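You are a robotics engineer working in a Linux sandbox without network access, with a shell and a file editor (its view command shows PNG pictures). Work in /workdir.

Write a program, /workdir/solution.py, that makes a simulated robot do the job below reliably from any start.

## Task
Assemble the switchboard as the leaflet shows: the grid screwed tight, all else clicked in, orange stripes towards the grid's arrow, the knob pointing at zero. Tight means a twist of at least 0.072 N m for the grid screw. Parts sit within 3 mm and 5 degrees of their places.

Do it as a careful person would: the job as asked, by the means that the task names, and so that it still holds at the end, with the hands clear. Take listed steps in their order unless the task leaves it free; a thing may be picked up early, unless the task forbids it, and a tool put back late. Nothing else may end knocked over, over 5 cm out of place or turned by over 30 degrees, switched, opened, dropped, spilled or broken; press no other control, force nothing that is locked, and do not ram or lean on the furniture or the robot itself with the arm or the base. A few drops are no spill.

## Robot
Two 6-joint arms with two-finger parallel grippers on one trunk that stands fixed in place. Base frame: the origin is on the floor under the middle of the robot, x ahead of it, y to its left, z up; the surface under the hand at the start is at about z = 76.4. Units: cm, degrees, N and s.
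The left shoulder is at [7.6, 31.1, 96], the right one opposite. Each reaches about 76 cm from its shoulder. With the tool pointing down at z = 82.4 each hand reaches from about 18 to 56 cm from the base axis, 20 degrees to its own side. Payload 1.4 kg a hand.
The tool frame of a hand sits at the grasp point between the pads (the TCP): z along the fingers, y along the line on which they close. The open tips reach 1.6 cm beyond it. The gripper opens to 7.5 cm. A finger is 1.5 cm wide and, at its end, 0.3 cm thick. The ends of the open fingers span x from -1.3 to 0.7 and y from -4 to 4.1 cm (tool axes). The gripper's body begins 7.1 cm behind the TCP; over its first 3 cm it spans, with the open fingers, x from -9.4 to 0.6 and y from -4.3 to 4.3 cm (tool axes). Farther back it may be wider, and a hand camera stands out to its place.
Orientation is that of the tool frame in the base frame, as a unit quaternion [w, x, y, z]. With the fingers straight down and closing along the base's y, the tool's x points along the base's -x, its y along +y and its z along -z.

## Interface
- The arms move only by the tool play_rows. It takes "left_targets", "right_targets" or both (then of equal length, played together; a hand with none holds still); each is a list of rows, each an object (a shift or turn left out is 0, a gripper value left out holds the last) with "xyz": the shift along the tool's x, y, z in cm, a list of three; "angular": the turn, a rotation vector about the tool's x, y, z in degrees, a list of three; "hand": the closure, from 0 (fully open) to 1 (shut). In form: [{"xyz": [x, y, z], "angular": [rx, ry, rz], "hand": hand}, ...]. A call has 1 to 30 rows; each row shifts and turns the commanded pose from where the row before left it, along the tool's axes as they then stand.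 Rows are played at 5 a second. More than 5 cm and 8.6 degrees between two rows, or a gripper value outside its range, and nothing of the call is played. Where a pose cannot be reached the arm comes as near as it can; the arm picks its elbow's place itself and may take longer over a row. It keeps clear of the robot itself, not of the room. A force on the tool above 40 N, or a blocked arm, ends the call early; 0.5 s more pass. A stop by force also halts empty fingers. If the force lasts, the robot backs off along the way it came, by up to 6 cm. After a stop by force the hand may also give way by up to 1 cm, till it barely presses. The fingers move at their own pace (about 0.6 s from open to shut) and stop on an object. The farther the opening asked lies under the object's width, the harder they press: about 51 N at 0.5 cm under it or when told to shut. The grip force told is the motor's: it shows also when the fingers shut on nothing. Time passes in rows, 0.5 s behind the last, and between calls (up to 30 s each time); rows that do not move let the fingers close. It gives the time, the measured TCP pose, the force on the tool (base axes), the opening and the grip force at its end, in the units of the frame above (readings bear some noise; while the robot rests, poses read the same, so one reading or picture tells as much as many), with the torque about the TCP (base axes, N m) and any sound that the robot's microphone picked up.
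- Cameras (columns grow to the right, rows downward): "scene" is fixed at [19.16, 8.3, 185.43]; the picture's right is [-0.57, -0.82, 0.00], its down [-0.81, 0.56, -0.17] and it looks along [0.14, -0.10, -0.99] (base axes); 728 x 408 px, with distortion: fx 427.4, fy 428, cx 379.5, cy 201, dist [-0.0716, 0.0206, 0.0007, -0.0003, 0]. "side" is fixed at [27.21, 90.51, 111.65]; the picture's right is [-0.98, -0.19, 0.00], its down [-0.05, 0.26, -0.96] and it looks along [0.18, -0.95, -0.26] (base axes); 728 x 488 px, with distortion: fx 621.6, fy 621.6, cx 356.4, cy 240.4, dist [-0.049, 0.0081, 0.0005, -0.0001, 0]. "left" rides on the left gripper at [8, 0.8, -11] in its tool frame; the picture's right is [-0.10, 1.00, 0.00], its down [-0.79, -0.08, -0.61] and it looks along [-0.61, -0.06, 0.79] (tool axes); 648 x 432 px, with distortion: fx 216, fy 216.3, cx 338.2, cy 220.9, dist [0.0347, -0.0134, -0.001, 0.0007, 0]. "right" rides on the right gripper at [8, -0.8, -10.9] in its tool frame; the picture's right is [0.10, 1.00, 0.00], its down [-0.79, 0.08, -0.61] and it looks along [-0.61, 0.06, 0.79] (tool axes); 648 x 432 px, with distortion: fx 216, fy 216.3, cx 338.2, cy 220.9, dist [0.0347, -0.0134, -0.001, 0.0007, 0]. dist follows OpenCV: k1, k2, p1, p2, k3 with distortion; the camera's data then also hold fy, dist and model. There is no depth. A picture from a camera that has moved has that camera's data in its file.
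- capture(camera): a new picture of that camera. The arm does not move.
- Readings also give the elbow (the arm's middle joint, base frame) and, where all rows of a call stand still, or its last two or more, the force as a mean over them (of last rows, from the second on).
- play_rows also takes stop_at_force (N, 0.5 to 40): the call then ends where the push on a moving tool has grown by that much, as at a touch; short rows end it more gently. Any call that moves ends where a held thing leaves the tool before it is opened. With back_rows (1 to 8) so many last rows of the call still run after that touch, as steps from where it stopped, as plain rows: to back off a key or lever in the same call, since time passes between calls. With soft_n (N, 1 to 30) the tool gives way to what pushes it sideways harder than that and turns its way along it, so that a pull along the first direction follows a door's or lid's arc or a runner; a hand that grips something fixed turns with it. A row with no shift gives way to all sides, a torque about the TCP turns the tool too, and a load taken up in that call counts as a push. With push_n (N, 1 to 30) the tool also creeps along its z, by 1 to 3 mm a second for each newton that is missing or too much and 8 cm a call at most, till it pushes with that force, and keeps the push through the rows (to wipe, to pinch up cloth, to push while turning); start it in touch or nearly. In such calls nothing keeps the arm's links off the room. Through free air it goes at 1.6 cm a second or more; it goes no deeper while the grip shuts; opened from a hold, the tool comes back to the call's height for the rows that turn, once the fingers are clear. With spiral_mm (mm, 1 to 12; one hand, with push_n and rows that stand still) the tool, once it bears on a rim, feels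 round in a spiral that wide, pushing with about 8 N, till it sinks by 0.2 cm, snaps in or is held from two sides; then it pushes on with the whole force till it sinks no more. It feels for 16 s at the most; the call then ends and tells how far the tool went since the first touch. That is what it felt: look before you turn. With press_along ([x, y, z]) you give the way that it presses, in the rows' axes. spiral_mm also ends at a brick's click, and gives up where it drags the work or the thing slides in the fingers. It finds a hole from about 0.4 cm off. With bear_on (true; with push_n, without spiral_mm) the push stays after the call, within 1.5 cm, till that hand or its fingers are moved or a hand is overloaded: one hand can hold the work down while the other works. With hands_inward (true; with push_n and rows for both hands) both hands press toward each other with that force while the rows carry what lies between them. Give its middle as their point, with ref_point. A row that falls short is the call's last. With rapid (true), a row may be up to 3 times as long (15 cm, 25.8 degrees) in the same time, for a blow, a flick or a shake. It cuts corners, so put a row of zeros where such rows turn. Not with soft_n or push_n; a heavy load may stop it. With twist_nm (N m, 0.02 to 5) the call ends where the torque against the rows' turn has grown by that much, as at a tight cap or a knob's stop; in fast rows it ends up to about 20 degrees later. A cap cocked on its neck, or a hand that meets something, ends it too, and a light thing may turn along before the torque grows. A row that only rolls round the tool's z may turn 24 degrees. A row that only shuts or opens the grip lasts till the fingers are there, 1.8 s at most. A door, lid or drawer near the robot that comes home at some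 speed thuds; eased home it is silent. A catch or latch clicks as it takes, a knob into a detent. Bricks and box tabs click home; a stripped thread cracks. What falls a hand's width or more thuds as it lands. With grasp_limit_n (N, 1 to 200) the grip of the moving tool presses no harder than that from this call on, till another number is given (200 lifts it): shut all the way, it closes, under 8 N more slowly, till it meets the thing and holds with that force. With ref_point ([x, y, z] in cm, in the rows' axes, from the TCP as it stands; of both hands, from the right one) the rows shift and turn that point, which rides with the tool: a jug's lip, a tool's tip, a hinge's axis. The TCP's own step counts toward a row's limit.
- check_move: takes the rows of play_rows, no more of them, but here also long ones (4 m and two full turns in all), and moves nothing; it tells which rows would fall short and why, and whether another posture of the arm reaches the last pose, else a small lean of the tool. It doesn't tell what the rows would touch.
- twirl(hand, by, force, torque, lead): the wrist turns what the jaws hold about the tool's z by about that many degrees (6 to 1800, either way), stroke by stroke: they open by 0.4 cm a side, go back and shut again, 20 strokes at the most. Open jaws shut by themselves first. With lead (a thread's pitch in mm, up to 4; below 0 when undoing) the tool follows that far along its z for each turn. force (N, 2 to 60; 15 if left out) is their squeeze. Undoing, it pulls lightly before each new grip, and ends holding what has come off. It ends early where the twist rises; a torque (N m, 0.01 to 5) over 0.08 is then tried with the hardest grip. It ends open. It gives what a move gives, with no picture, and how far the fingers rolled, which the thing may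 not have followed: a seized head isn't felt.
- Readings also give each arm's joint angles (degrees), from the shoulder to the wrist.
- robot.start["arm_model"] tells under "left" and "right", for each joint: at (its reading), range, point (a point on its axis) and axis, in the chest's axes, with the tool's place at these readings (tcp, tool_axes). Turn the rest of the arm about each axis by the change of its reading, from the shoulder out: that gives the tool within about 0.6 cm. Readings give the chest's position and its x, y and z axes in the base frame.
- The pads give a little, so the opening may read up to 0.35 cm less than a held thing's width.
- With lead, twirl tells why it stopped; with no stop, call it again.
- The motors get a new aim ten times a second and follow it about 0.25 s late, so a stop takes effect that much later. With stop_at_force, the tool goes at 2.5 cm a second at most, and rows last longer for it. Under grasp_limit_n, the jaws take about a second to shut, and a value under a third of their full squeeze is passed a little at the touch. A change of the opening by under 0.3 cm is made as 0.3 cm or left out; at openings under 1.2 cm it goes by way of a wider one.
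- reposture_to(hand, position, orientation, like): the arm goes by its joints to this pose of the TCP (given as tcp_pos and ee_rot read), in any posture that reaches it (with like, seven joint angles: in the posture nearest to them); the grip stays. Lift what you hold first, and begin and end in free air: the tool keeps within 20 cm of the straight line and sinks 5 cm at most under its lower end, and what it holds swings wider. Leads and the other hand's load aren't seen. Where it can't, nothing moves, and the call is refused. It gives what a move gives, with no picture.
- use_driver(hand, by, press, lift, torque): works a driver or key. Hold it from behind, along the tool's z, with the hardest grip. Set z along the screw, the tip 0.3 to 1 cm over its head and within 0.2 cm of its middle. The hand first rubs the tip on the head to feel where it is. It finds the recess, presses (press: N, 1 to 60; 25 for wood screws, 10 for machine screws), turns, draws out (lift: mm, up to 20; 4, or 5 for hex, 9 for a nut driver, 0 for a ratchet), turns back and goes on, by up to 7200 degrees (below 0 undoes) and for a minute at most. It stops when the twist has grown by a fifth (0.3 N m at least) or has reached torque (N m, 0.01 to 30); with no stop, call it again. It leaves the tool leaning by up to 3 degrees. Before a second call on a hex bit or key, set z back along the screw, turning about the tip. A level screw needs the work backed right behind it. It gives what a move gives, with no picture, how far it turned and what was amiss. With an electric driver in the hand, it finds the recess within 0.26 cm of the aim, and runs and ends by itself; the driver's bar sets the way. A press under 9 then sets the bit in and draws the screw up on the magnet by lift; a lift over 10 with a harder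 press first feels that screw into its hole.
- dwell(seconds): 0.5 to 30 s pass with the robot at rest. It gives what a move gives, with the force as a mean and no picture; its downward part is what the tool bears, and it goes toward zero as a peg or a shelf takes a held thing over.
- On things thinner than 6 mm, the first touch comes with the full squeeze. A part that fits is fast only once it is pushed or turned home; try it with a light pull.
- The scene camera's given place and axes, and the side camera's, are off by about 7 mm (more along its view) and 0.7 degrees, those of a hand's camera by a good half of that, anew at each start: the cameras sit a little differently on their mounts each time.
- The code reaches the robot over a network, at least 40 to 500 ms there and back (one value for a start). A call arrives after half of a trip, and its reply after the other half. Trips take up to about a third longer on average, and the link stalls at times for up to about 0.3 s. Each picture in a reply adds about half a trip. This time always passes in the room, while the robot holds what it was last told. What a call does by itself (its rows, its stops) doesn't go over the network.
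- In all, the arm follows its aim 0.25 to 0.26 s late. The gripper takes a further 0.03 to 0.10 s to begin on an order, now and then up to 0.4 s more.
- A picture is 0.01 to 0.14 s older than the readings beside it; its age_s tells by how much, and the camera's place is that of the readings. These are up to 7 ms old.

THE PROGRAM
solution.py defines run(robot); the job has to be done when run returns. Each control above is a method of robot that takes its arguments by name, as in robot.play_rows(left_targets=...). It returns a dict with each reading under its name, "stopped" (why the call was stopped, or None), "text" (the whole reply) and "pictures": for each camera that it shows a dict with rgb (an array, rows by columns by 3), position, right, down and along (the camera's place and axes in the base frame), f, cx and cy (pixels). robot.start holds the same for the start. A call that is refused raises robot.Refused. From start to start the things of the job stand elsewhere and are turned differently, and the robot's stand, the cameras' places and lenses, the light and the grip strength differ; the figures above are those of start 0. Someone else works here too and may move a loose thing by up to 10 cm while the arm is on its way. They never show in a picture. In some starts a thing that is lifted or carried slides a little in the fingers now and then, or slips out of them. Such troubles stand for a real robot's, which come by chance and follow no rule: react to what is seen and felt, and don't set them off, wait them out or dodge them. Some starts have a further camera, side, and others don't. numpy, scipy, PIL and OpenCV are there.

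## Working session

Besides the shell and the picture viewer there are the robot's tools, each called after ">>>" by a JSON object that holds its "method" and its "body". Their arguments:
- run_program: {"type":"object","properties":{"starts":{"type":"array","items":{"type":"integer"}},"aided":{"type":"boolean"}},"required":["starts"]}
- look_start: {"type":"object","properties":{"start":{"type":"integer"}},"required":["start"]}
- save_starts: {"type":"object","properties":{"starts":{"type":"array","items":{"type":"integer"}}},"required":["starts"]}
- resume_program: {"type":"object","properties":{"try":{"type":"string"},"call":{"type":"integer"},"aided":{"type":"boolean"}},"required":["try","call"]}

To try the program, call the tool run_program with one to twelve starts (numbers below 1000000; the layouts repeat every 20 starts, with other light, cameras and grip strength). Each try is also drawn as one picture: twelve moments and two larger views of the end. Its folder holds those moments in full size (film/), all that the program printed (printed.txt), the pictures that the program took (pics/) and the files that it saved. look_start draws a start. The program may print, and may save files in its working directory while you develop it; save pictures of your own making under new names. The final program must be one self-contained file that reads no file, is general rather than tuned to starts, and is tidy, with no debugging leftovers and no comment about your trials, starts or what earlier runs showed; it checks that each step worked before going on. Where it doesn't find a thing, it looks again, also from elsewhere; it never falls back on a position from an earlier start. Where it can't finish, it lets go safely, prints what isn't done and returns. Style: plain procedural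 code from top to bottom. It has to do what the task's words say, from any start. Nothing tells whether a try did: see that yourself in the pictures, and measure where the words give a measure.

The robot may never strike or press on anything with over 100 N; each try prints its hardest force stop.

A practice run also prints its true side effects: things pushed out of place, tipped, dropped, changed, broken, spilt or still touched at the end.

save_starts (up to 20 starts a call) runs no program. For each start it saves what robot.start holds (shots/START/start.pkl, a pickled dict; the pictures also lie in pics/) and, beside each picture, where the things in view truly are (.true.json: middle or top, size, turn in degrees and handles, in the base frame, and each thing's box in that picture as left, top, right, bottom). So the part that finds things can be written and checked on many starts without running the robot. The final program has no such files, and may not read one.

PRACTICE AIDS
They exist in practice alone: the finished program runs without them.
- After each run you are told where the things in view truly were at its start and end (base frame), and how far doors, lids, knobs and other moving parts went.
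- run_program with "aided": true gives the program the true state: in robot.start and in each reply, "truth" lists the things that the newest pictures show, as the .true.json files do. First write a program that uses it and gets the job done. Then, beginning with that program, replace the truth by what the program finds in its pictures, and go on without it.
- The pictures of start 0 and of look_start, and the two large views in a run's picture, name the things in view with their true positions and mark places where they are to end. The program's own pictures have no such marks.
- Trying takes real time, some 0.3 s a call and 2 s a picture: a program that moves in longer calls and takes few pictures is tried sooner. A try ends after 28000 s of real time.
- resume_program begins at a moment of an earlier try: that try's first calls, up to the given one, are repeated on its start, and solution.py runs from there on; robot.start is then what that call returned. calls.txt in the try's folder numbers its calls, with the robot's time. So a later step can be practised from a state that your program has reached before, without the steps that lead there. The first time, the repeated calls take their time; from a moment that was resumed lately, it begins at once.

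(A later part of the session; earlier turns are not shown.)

View /workdir/runs/002_start0/film.png

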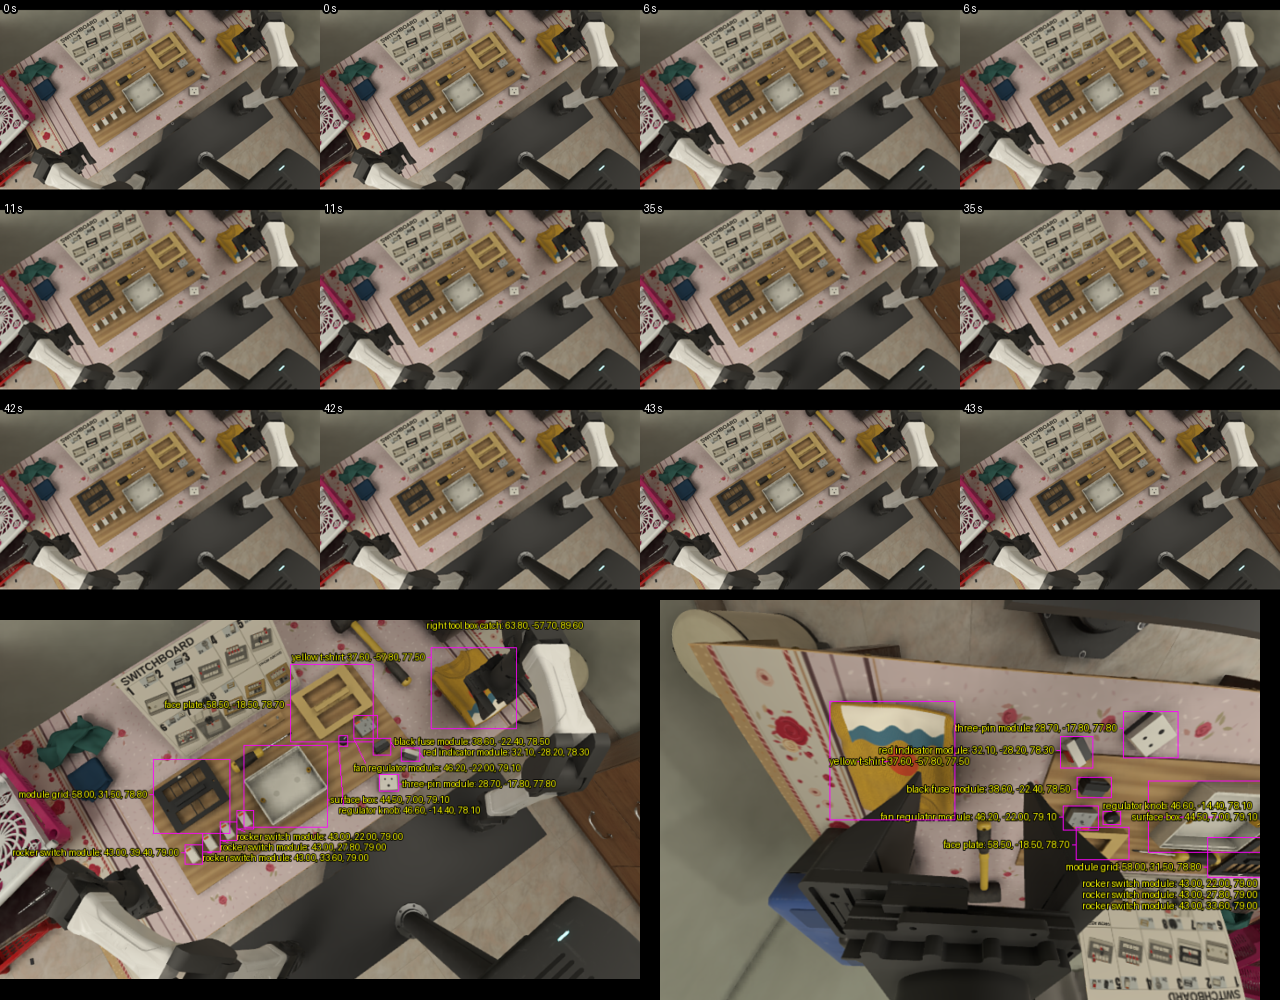

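```bash
cd /workdir; python3 -c "
import cv2, numpy as np
a=cv2.imread('runs/002_start0/pics/018_left.png'); b=cv2.imread('runs/002_start0/pics/024_left.png'); c=cv2.imread('runs/002_start0/pics/025_side.png')
d=cv2.imread('shots/10/pics/000_side.png')
top=np.hstack([a,b]); bot=np.hstack([c[:432,40:688],d[:432,40:688]])
cv2.imwrite('v/t.png',np.vstack([top,bot]))
ims=[cv2.resize(cv2.imread(f'shots/{s}/pics/000_side.png'),(485,325)) for s in range(1,13)]
cv2.imwrite('v/t2.png',np.vstack([np.hstack(ims[i:i+3]) for i in range(0,12,3)]))
"; cat runs/002_start0/pics/024_left.json; ls -la runs/002_start0 runs/003_start6/*
```

```text
{"position": [24.62, 48.09, 109.64], "right": [0.0896, 0.996, 0.001], "down": [0.7896, -0.0716, 0.6094], "along": [0.607, -0.0538, -0.7928], "f": 216.0, "cx": 338.2, "cy": 220.9, "fy": 216.3, "dist": [0.0347, -0.0134, -0.001, 0.0007, 0], "model": "radial", "age_s": 0.054}runs/002_start0:
total 1212
drwxr-xr-x 4 agent agent    4096 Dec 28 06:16 .
drwxr-xr-x 4 agent agent    4096 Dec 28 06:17 ..
-rw-r--r-- 1 agent agent     393 Jan  1  1970 calls.txt
drwxr-xr-x 2 agent agent    4096 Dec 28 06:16 film
-rw-r--r-- 1 agent agent 1197001 Jan  1  1970 film.png
-rw-r--r-- 1 agent agent       1 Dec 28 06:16 hello.txt
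drwxr-xr-x 2 agent agent    4096 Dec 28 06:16 pics
-rw-r--r-- 1 agent agent   11744 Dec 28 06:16 printed.txt
-rw-r--r-- 1 agent agent    1446 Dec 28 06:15 solution.py

runs/003_start6/pics:
total 1928
drwxr-xr-x 2 agent agent   4096 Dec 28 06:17 .
drwxr-xr-x 3 agent agent   4096 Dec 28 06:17 ..
-rw-r--r-- 1 agent agent    274 Jan  1  1970 000_left.json
-rw-r--r-- 1 agent agent 443741 Jan  1  1970 000_left.png
-rw-r--r-- 1 agent agent    275 Jan  1  1970 000_right.json
-rw-r--r-- 1 agent agent 447227 Jan  1  1970 000_right.png
-rw-r--r-- 1 agent agent    275 Jan  1  1970 000_scene.json
-rw-r--r-- 1 agent agent 456922 Jan  1  1970 000_scene.png
-rw-r--r-- 1 agent agent    271 Jan  1  1970 000_side.json
-rw-r--r-- 1 agent agent 591707 Jan  1  1970 000_side.png
```

View /workdir/v/t.png

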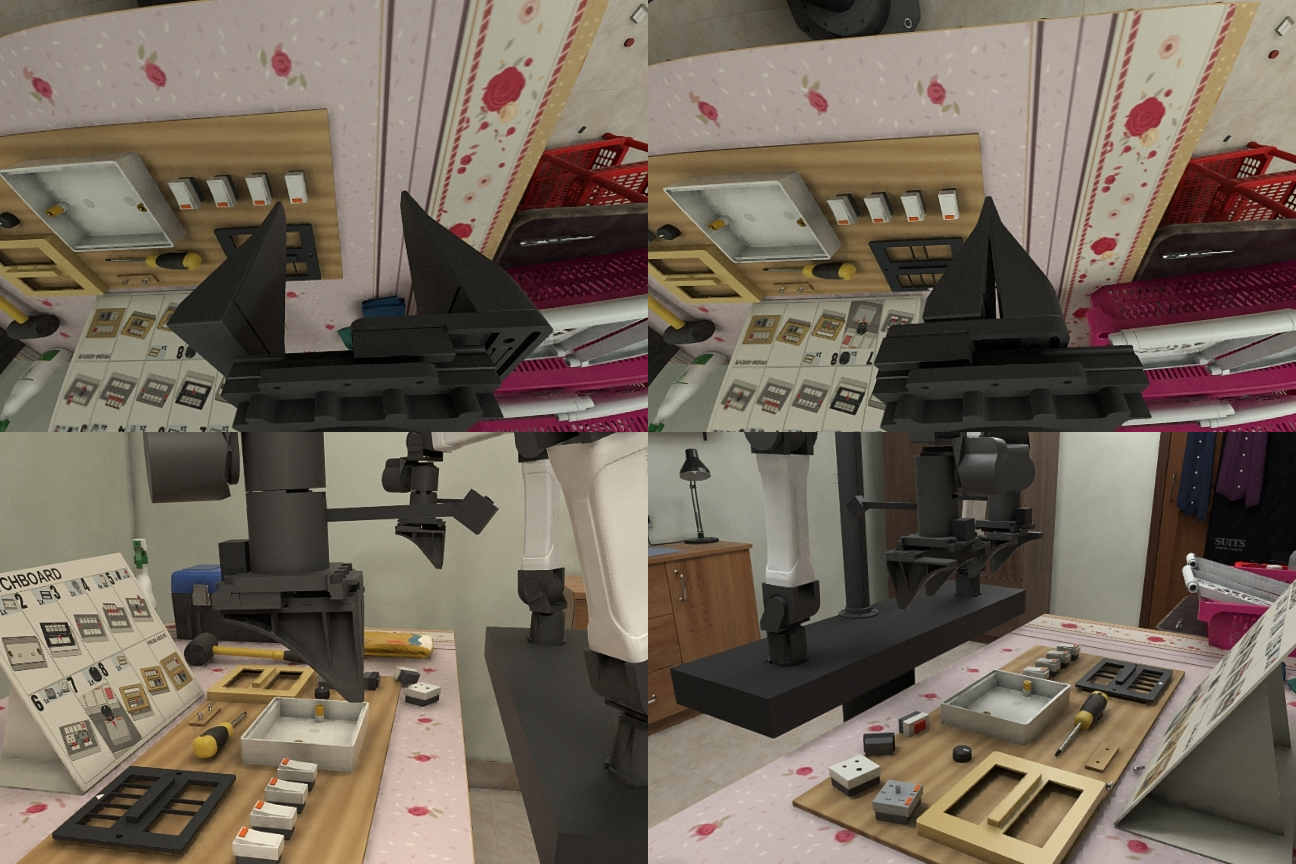

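View /workdir/v/t2.png

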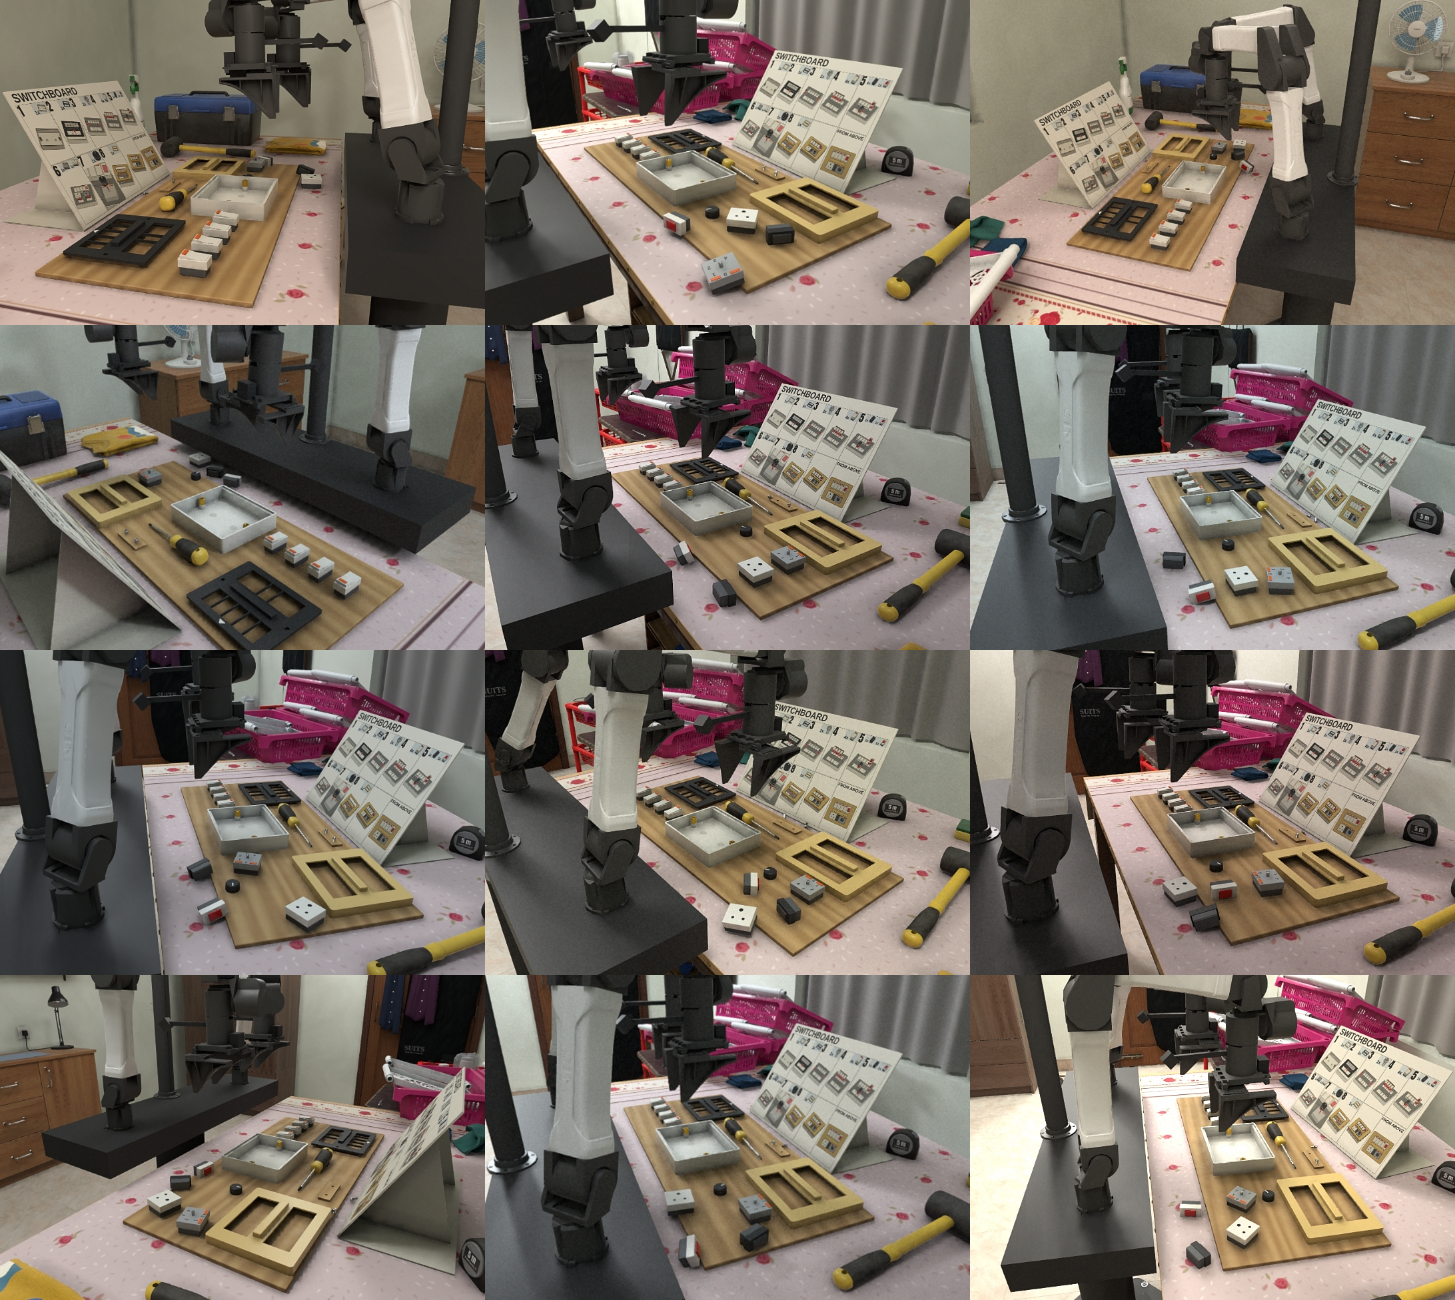

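```bash
mkdir -p /workdir/dev; cd /workdir; cat > dev/kin0.py <<'E'
import numpy as np, json
from scipy.spatial.transform import Rotation as Rot
def rot(v): return Rot.from_rotvec(np.radians(v)).as_matrix()
def rotvec(R): return np.degrees(Rot.from_matrix(R).as_rotvec())
def quat(q): return Rot.from_quat([q[1],q[2],q[3],q[0]]).as_matrix()
def T(R=np.eye(3),p=(0,0,0)):
    M=np.eye(4); M[:3,:3]=R; M[:3,3]=p; return M
DOWN=np.diag([-1.,1,-1])
def tool(p,yaw=0,pitch=0,side=0):
    # pitch>0: fingers point away from the camera side (forward at yaw 0)
    return T(rot([0,0,yaw])@rot([0,-pitch,0])@rot([side,0,0])@DOWN,p)
BASE={'left':np.array([6,30,96.]),'right':np.array([6,-30,96.])}
L1,L2,L3,L4,OFF=26.4,25.22,7.39,16.65,4.39
LO=np.array([-148,-88,2,-88,-88,-118.]); HI=np.array([173,118,175,88,88,118.])
def fk(h,q):
    # q: azimuth, shoulder, elbow, wrist pitch, wrist side, roll
    a,s,e,w,y,r=q
    Ra=rot([0,0,a])
    d=lambda t: np.array([np.sin(np.radians(t)),0,np.cos(np.radians(t))])
    W=np.array([2.,0,0])+L1*d(s)+L2*d(s+e-13.76)+L3*d(s+e+w+0.24)
    R=Ra@rot([0,s+e+w+0.24,0])@rot([y,0,0])@rot([0,0,r])
    return T(R,BASE[h]+Ra@W+R@np.array([OFF,0,L4]))
def ik(h,M):
    R=M[:3,:3]; W=M[:3,3]-R@np.array([OFF,0,L4])-BASE[h]
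    a=np.degrees(np.arctan2(W[1],W[0])); Ra=rot([0,0,a]); W=Ra.T@W; R=Ra.T@R
    z=R[:,2]; t=np.degrees(np.arctan2(z[0],z[2]))%360; y=-np.degrees(np.arcsin(z[1]))
    Q=(rot([0,t,0])@rot([y,0,0])).T@R; r=np.degrees(np.arctan2(Q[1,0],Q[0,0]))
    px=W[0]-2-L3*np.sin(np.radians(t)); pz=W[2]-L3*np.cos(np.radians(t))
    c=(px*px+pz*pz-L1*L1-L2*L2)/(2*L1*L2)
    if abs(c)>1: return None
    b=np.arccos(c); s=np.degrees(np.arctan2(px,pz)-np.arctan2(L2*np.sin(b),L1+L2*np.cos(b)))
    e=np.degrees(b)+13.76
    q=np.array([a,s,e,t-s-e-0.24,y,r])
    return q if (q>=LO).all() and (q<=HI).all() else None
class Bot:
    def __init__(s,robot):
        s.r=robot; s.last=robot.start; s.log=[]
        if 'left_tcp_pos' not in s.last: s.last=robot.dwell(seconds=0.5)
    def pose(s,h): return T(quat(s.last[h+'_ee_rot']),s.last[h+'_tcp_pos'])
    def rows(s,poses,start,hand=None):
        out=[];A=start
        for B in poses:
            D=np.linalg.inv(A)@B
            row={'xyz':D[:3,3].tolist(),'angular':rotvec(D[:3,:3]).tolist()}
            if hand is not None: row['hand']=hand
            out.append(row);A=B
        return out
    def line(s,A,B,step=4.,ang=8.):
        v=rotvec(A[:3,:3].T@B[:3,:3]); n=int(max(1,np.ceil(max(np.linalg.norm(B[:3,3]-A[:3,3])/step,np.linalg.norm(v)/ang))))
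        return [T(A[:3,:3]@rot(v*k/n),A[:3,3]+(B[:3,3]-A[:3,3])*k/n) for k in range(1,n+1)]
    def play(s,h,rows,**kw):
        for i in range(0,len(rows),30):
            s.last=s.r.play_rows(**{h+'_targets':rows[i:i+30]},**kw)
            if s.last['stopped']: print('   stopped:',s.last['stopped']); break
        return s.last
    def go(s,h,*ways,step=4.,ang=8.,hand=None,**kw):
        A=s.pose(h); ps=[]; B0=A
        for B in ways: ps+=s.line(B0,B,step,ang); B0=B
        bad=[i for i,P in enumerate(ps) if ik(h,P) is None]
        if bad: print('   unreachable rows',bad,'of',len(ps))
        s.play(h,s.rows(ps,A,hand),**kw)
        E=np.linalg.inv(B0)@s.pose(h)
        print(f"{h} t={s.last['time']} at",np.round(s.pose(h)[:3,3],2),'err',np.round(s.pose(h)[:3,3]-B0[:3,3],2),np.round(rotvec(E[:3,:3]),2),'F',s.last[h+'_ft_force'],'w',s.last[h+'_width'], s.last.get('sound',''))
        return s.last
    def grip(s,h,v,**kw):
        s.play(h,[{'hand':v}],**kw); print(h,'grip',v,s.last[h+'_width'],s.last[h+'_grip_force'])
    def snap(s,c,name):
        import pickle
        r=s.r.capture(camera=c); p=r['pictures'][c]
        pickle.dump(dict(pic=p,cam=c,read={k:v for k,v in s.last.items() if k not in('pictures','truth')},truth=r.get('truth')),open(name+'.pkl','wb'))
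        return p
E
cat > solution.py <<'E'
import sys,time; sys.path.insert(0,'/workdir/dev')
from kin0 import *
def run(robot):
    t0=time.time(); print('wall',t0)
    b=Bot(robot)
    box=np.array([t for t in robot.start['truth'] if t['name']=='surface box'][0]['centre']); box[2]=0
    n=[0]
    def look(h,p,yaw=0,pitch=0,side=0):
        M=tool(box+p,yaw,pitch,side)
        if ik(h,M) is None: print('skip',p,yaw,pitch); return
        b.go(h,M); b.snap(h,f'{h}{n[0]:02d}'); n[0]+=1
    b.go('right',tool([28,-40,98]))
    L='left'
    look(L,[0,27,90]); look(L,[8,24.5,86]); look(L,[13,24.5,83]); look(L,[13,18,82],-20); look(L,[13,24.5,84],-90); look(L,[10,24,86],-45,20)
    look(L,[-1,21,83.5]); look(L,[-1,18,84],-90); look(L,[0,8,84],-60); look(L,[2,0,85],-30)
    look(L,[14,4,86],-20,20); look(L,[25,9,89],-10,30); look(L,[25,-2,89],-10,30); look(L,[27,9,95],-10,30);look(L,[27,-2,95],-10,30)
    b.go(L,tool([30,35,99]))
    R='right'
    look(R,[0,-27,92]); look(R,[2,-27,84]); look(R,[13,-25,85],0,10); look(R,[17,-7,82],20,25); look(R,[12,-3,84],30,10); look(R,[0,-8,84],30); look(R,[0,-8,84],90)
    look(R,[-8,-22,84],70); look(R,[-12,-18,84],70);
    b.go(R,tool([28,-30,98]))
    print('wall',time.time(),time.time()-t0)
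E
python3 -c "
import sys; sys.path.insert(0,'dev')
from kin0 import *
import pickle
for s in range(3):
  d=pickle.load(open(f'shots/{s}/start.pkl','rb'))
  for h in ('left','right'):
    M=T(quat(d[h+'_ee_rot']),d[h+'_tcp_pos']); q=ik(h,M); print(q.round(1), d[h+'_joint angles'], np.abs(fk(h,q)-M).max())
"
```

```text
[34.9  4.6 96.5 78.4 -0.2 34.9] [-34.9, 4.6, 0.0, 96.5, 78.6, 90.2, -34.9] 1.0658141036401503e-14
[-31.9   4.8  96.1  78.5   0.5 -31.7] [-31.9, 4.8, 0.0, 96.1, 78.8, 90.5, -31.7] 1.4210854715202004e-14
[-31.   15.7  83.2  80.8  -0.1 -30.8] [31.0, 15.7, 0.0, 83.2, 81.1, 90.0, 30.8] 1.4210854715202004e-14
[42.  12.8 86.8 80.  -0.  41.9] [42.0, 12.8, 0.0, 86.8, 80.3, 90.1, 41.9] 1.4210854715202004e-14
[16.5  6.1 95.2 78.3 -0.4 16.3] [-16.5, 6.1, 0.0, 95.2, 78.5, 90.4, -16.3] 1.4210854715202004e-14
[ 0.6  1.7 99.4 78.5 -0.1  0.4] [0.6, 1.7, 0.0, 99.4, 78.8, 89.9, 0.5] 2.842170943040401e-14
```

>>> {"method": "run_program", "body": {"starts": [4,18], "aided": true}}

```text
start 4: the program ran to its end; ended at 44 s after 43 calls; force stops 0; side effects: none; picture: runs/004_start4/film.png
truly, at the start (base frame, cm): surface box middle [34.8, 7.4, 79.1], turned -90.0 degrees; module grid middle [48.1, 32.0, 78.8], turned -90.0 degrees; grid screw middle [53.9, 2.7, 78.1], turned -90.0 degrees; grid screw middle [53.9, -1.7, 78.1], turned -90.0 degrees; rocker switch module middle [33.2, 22.3, 79.0], turned -90.0 degrees; rocker switch module middle [33.2, 28.1, 79.0], turned -90.0 degrees; rocker switch module middle [33.1, 33.9, 79.0], turned -90.0 degrees; rocker switch module middle [33.1, 39.7, 79.0], turned -90.0 degrees; red indicator module middle [19.9, -7.5, 77.6], turned 25.0 degrees; black fuse module middle [19.6, -15.1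, 77.6], turned -155.0 degrees; three-pin module middle [18.4, -24.4, 77.8], turned 91.0 degrees; fan regulator module middle [36.8, -21.6, 79.1], turned -90.0 degrees; regulator knob middle [26.0, -15.6, 78.1], turned 100.0 degrees; face plate middle [49.1, -18.0, 78.7], turned -90.0 degrees; switchboard kit board middle [40.3, 7.4, 77.2], turned -90.0 degrees; cross screwdriver middle [47.8, 7.4, 78.8], turned -89.0 degrees
truly, at the end (base frame, cm): surface box middle [33.2, 7.5, 79.1], turned -93.0 degrees; module grid middle [48.1, 32.0, 78.8], turned -90.0 degrees; grid screw middle [53.9, 2.7, 78.1], turned -90.0 degrees; grid screw middle [53.9, -1.7, 78.1], turned -90.0 degrees; rocker switch module middle [33.2, 22.3, 79.0], turned -90.0 degrees; rocker switch module middle [33.2, 28.1, 79.0], turned -90.0 degrees; rocker switch module middle [33.1, 33.9, 79.0], turned -90.0 degrees; rocker switch module middle [33.1, 39.7, 79.0], turned -90.0 degrees; red indicator module middle [19.9, -7.5, 77.6], turned 25.0 degrees; black fuse module middle [19.6, -15.1, 77.6], turned -155.0 degrees; three-pin module middle [18.4, -24.4, 77.8], turned 91.0 degrees; fan regulator module middle [36.8, -21.6, 79.1], turned -90.0 degrees; regulator knob middle [26.0, -15.6, 78.1], turned 100.0 degrees; face plate middle [49.1, -18.0, 78.7], turned -90.0 degrees; yellow t-shirt middle [27.7, -57.7, 77.5], its own corners (two of the hem, then the upper outer ends) [[38.6, -55.0, 77.7], [38.5, -62.5, 77.2], [30.6, -64.4, 77.3], [30.6, -51.4, 77.5]], the middle of its top edge [38.8, -57.3, 77.3], 29% lying open; switchboard kit board middle [40.3, 7.4, 77.2], turned -90.0 degrees
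truly, parts that move: right tool box catch turns from 0 (shut) to 100 (open) degrees: 0 at the start, 0 to 0 on the way, 0 at the end
[-0.2, 1.1, -1.4] w 7.5 
left t=3.0 at [34.67 34.41 90.17] err [-0.13  0.01  0.17] [-0.23 -0.11 -0.23] F [-0.7, -0.4, -0.4] w 7.5 
left t=4.5 at [42.79 31.91 86.01] err [-0.01  0.01  0.01] [0.11 0.11 0.34] F [-1.8, -0.3, 0.3] w 7.5 
left t=5.7 at [47.82 31.8  83.01] err [ 0.02 -0.1   0.01] [ 0.11 -0.11  0.23] F [-2.2, -1.0, -0.5] w 7.5 
left t=7.2 at [47.93 25.32 81.99] err [ 0.13 -0.08 -0.01] [-0.11  0.02 -0.66] F [-0.4, 0.4, -0.5] w 7.5 
left t=9.9 at [47.87 31.96 83.88] err [ 0.07  0.06 -0.12] [ 0.08 -0.08  0.32] F [-2.2, -0.4, 0.7] w 7.5 
left t=12.1 at [44.84 31.5  85.84] err [ 0.04  0.1  -0.16] [-0.11  0.12  0.13] F [1.2, 0.5, -0.5] w 7.5 
left t=14.6 at [33.85 28.42 83.56] err [0.05 0.02 0.06] [ 0.11 -0.23  0.  ] F [1.3, 0.0, -0.5] w 7.5 
left t=17.8 at [33.77 25.32 84.13] err [-0.03 -0.08  0.13] [ 0.4  -0.08 -0.4 ] F [0.3, -0.9, -1.0] w 7.5 
left t=19.5 at [34.72 15.5  84.01] err [-0.08  0.1   0.01] [-0.02 -0.26  0.67] F [-1.0, -0.2, 0.1] w 7.5 
left t=21.2 at [36.73  7.34 85.01] err [-0.07 -0.06  0.01] [-0.11  0.03 -0.34] F [-1.2, 0.4, 0.3] w 7.5 
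left t=22.8 at [48.83 11.41 86.03] err [0.03 0.01 0.03] [ 0.05  0.11 -0.38] F [-1.2, 0.4, -0.3] w 7.5 
left t=24.4 at [59.88 16.41 89.1 ] err [0.08 0.01 0.1 ] [ 0.12 -0.13  0.3 ] F [-2.1, 0.0, -0.6] w 7.5 
skip [25, -2, 89] -10 30
skip [27, 9, 95] -10 30
skip [27, -2, 95] -10 30
left t=27.3 at [29.99 34.84 99.05] err [-0.01 -0.16  0.05] [-0.11 -0.23 -0.46] F [0.2, -0.1, 0.2] w 7.5 
right t=29.1 at [ 34.64 -19.47  91.93] err [-0.16  0.13 -0.07] [-0.34  0.23 -0.11] F [-0.4, -1.1, -0.8] w 7.5 
right t=30.5 at [ 37.04 -19.62  84.1 ] err [ 0.24 -0.02  0.1 ] [ 0.   -0.34  0.23] F [0.3, -0.3, 1.6] w 7.5 
right t=31.9 at [ 47.96 -17.63  84.79] err [ 0.16 -0.03 -0.21] [0.24 0.13 0.09] F [-0.9, -1.2, 0.3] w 7.5 
right t=33.8 at [51.82  0.16 82.11] err [ 0.02 -0.24  0.11] [-0.2  -0.02 -0.14] F [-2.7, -1.3, 0.4] w 7.5 
skip [12, -3, 84] 30 10
right t=35.6 at [34.82 -0.5  83.67] err [ 0.02  0.1  -0.33] [ 0.42 -0.24 -0.27] F [2.4, 1.2, -0.9] w 7.5 
right t=38.1 at [34.67 -0.52 84.12] err [-0.13  0.08  0.12] [-0.32  0.16  0.49] F [-0.6, -1.0, -0.2] w 7.5 
right t=39.9 at [ 26.94 -14.65  83.94] err [ 0.14 -0.05 -0.06] [-0.07  0.09 -0.72] F [1.9, 0.9, -0.7] w 7.5 
right t=41.1 at [ 22.73 -10.66  84.11] err [-0.07 -0.06  0.11] [ 0.1  -0.35  0.2 ] F [-0.9, -1.2, 0.2] w 7.5 
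right t=43.8 at [ 27.92 -30.16  97.94] err [-0.08 -0.16 -0.06] [ 0.23 -0.11 -0.11] F [-0.1, 0.2, -0.4] w 7.5 
wall 1798438843.579497 71.22745943069458

start 18: the program ran to its end; ended at 55 s after 41 calls; force stops 0; side effects: none; picture: runs/004_start18/film.png
truly, at the start (base frame, cm): surface box middle [34.5, -8.0, 79.1], turned -90.0 degrees; module grid middle [48.0, 16.5, 78.8], turned -90.0 degrees; rocker switch module middle [33.0, 7.0, 79.0], turned -90.0 degrees; rocker switch module middle [33.0, 12.8, 79.0], turned -90.0 degrees; rocker switch module middle [33.0, 18.6, 79.0], turned -90.0 degrees; rocker switch module middle [33.0, 24.4, 79.0], turned -90.0 degrees; red indicator module middle [24.5, -43.3, 78.5], turned -179.0 degrees; black fuse module middle [33.5, -29.7, 78.5], turned -90.0 degrees; three-pin module middle [21.2, -32.3, 78.3], turned 174.0 degrees; fan regulator module middle [28.9, -24.1, 79.1], turned 0.0 degrees; regulator knob middle [34.4, -22.3, 78.1], turned 78.0 degrees; face plate middle [48.5, -33.5, 78.7], turned -90.0 degrees; switchboard kit board middle [40.0, -8.0, 77.2], turned -90.0 degrees; cross screwdriver middle [47.5, -8.1, 78.8], turned -90.0 degrees; switchboard leaflet middle [69.0, -8.0, 89.7], turned -90.0 degrees
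truly, at the end (base frame, cm): surface box middle [34.5, -8.0, 79.1], turned -90.0 degrees; module grid middle [48.0, 16.5, 78.8], turned -90.0 degrees; grid screw middle [53.5, -12.8, 78.1], turned -90.0 degrees; grid screw middle [53.5, -17.2, 78.1], turned -90.0 degrees; rocker switch module middle [33.0, 7.0, 79.0], turned -90.0 degrees; rocker switch module middle [33.0, 12.8, 79.0], turned -90.0 degrees; rocker switch module middle [33.0, 18.6, 79.0], turned -90.0 degrees; rocker switch module middle [33.0, 24.4, 79.0], turned -90.0 degrees; red indicator module middle [24.5, -43.3, 78.5], turned -179.0 degrees; black fuse module middle [33.5, -29.7, 78.5], turned -90.0 degrees; three-pin module middle [21.2, -32.3, 78.3], turned 174.0 degrees; fan regulator module middle [28.9, -24.1, 79.1], turned 0.0 degrees; regulator knob middle [34.4, -22.3, 78.1], turned 78.0 degrees; face plate middle [48.5, -33.5, 78.7], turned -90.0 degrees; switchboard kit board middle [40.0, -8.0, 77.2], turned -90.0 degrees; cross screwdriver middle [47.5, -8.1, 78.8], turned -90.0 degrees
truly, parts that move: right tool box catch turns from 0 (shut) to 100 (open) degrees: 0 at the start, 0 to 0 on the way, 0 at the end
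04 -39.95  98.05] err [0.04 0.05 0.05] [0.23 0.   0.11] F [-0.4, 1.5, 0.8] w 7.5 
left t=3.6 at [34.37 19.09 90.1 ] err [-0.13  0.09  0.1 ] [-0.23 -0.34  0.  ] F [-0.1, -0.5, 0.8] w 7.5 
left t=5.8 at [42.66 16.29 86.07] err [ 0.16 -0.21  0.07] [ 0.   -0.34 -0.11] F [-2.8, 0.6, -0.3] w 7.5 
left t=7.7 at [47.25 16.69 82.93] err [-0.25  0.19 -0.07] [-0.23  0.46  0.23] F [-2.6, 0.7, 0.3] w 7.5 
left t=9.8 at [47.48  9.83 81.83] err [-0.02 -0.17 -0.17] [ 0.41 -0.31 -0.55] F [-2.4, 1.6, -0.3] w 7.5 
left t=13.0 at [47.71 16.52 84.12] err [0.21 0.02 0.12] [0.97 0.16 0.4 ] F [1.4, -0.5, 0.2] w 7.5 
left t=15.9 at [44.54 16.04 85.89] err [ 0.04  0.04 -0.11] [-0.24 -0.21  0.2 ] F [2.3, -0.8, 0.7] w 7.5 
left t=18.9 at [33.47 12.99 83.57] err [-0.03 -0.01  0.07] [ 0.11 -0.46  0.23] F [0.0, -1.3, -0.1] w 7.5 
left t=22.8 at [33.5  10.06 83.85] err [ 0.    0.06 -0.15] [ 0.4   0.24 -0.73] F [0.2, -0.2, 0.4] w 7.5 
left t=25.1 at [3.443e+01 3.000e-02 8.405e+01] err [-0.07  0.03  0.05] [ 0.18 -0.37  0.51] F [-2.1, 0.7, -0.1] w 7.5 
skip [2, 0, 85] -30 0
left t=27.7 at [48.48 -4.23 86.09] err [-0.02 -0.23  0.09] [ 0.19 -0.38  0.21] F [-2.8, 1.9, -0.5] w 7.5 
skip [25, 9, 89] -10 30
skip [25, -2, 89] -10 30
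skip [27, 9, 95] -10 30
skip [27, -2, 95] -10 30
left t=31.6 at [30.05 34.84 99.39] err [ 0.05 -0.16  0.39] [-0.57  0.11 -0.57] F [0.8, -0.2, 0.5] w 7.5 
right t=33.1 at [ 34.43 -35.22  92.14] err [-0.07 -0.22  0.14] [ 0.   -0.11 -0.23] F [-1.0, 0.9, -1.0] w 7.5 
right t=35.2 at [ 36.5  -35.03  83.98] err [ 0.   -0.03 -0.02] [ 0.   -0.11 -0.11] F [-0.5, 0.4, 0.3] w 7.5 
right t=37.3 at [ 47.26 -33.03  84.57] err [-0.24 -0.03 -0.43] [ 0.23  0.24 -0.02] F [-2.0, -0.5, -0.7] w 7.5 
right t=39.7 at [ 51.95 -14.83  82.3 ] err [0.45 0.17 0.3 ] [-0.09 -0.01  0.32] F [-1.9, -0.1, -1.3] w 7.5 
right t=42.0 at [ 46.28 -10.86  84.09] err [-0.22  0.14  0.09] [ 0.01 -0.58  0.31] F [1.1, 0.6, 0.2] w 7.5 
right t=44.2 at [ 34.57 -16.1   84.06] err [ 0.07 -0.1   0.06] [-0.26  0.52 -0.27] F [1.1, -0.2, 0.6] w 7.5 
right t=47.3 at [ 34.55 -16.05  83.93] err [ 0.05 -0.05 -0.07] [-0.08  0.24 -0.  ] F [0.2, 0.3, -0.1] w 7.5 
right t=49.7 at [ 26.49 -30.2   84.3 ] err [-0.01 -0.2   0.3 ] [ 0.32 -0.06 -0.05] F [0.2, 0.8, -0.7] w 7.5 
right t=51.6 at [ 22.62 -25.82  83.58] err [ 0.12  0.18 -0.42] [-0.19 -0.13 -0.37] F [1.0, -0.4, -0.5] w 7.5 
right t=54.8 at [ 27.93 -29.93  98.09] err [-0.07  0.07  0.09] [ 0.   -0.46  0.11] F [-1.0, -0.2, -0.3] w 7.5 
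wall 1798438851.124207 80.54144883155823
```

```bash
cd /workdir; grep wall runs/*/printed.txt
```

```text
runs/004_start18/printed.txt:wall 1798438770.5827584
runs/004_start18/printed.txt:wall 1798438851.124207 80.54144883155823
runs/004_start4/printed.txt:wall 1798438772.3520381
runs/004_start4/printed.txt:wall 1798438843.579497 71.22745943069458
```

```bash
cd /workdir; cat > dev/sheet.py <<'E'
import sys,pickle,cv2,numpy as np,glob
def load(f):
    if f.endswith('.pkl'): return cv2.cvtColor(pickle.load(open(f,'rb'))['pic']['rgb'],cv2.COLOR_RGB2BGR)
    return cv2.imread(f)
def sheet(files,out,cols=3,crop=None,scale=1.0,rot=False):
    ims=[]
    for f in files:
        im=load(f)
        if crop: im=im[crop[1]:crop[3],crop[0]:crop[2]]
        if rot: im=im[::-1,::-1]
        im=cv2.resize(im,None,fx=scale,fy=scale,interpolation=cv2.INTER_CUBIC if scale>1 else cv2.INTER_AREA)
        im=np.ascontiguousarray(im)
        cv2.putText(im,f.split('/')[-1][:-4],(4,16),0,0.55,(0,255,0),1,cv2.LINE_AA); ims.append(im)
    H=max(i.shape[0] for i in ims);W=max(i.shape[1] for i in ims)
    ims=[np.pad(i,((0,H-i.shape[0]),(0,W-i.shape[1]),(0,0))) for i in ims]
    while len(ims)%cols: ims.append(np.zeros_like(ims[0]))
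    cv2.imwrite(out,np.vstack([np.hstack(ims[i:i+cols]) for i in range(0,len(ims),cols)]))
if __name__=='__main__':
    import argparse
    a=argparse.ArgumentParser(); a.add_argument('files',nargs='+'); a.add_argument('-o',default='/workdir/v/t.png'); a.add_argument('-c',type=int,default=3); a.add_argument('-s',type=float,default=1); a.add_argument('--crop',type=int,nargs=4); a.add_argument('-r',action='store_true')
    a=a.parse_args(); sheet(a.files,a.o,a.c,a.crop,a.s,a.r)
E
python3 dev/sheet.py runs/004_start4/left*.pkl -o v/t.png -r -s 0.85;  python3 dev/sheet.py runs/004_start4/right*.pkl  runs/004_start18/right1[345].pkl -o v/t2.png -r -s 0.85
```

```text
(no output)
```

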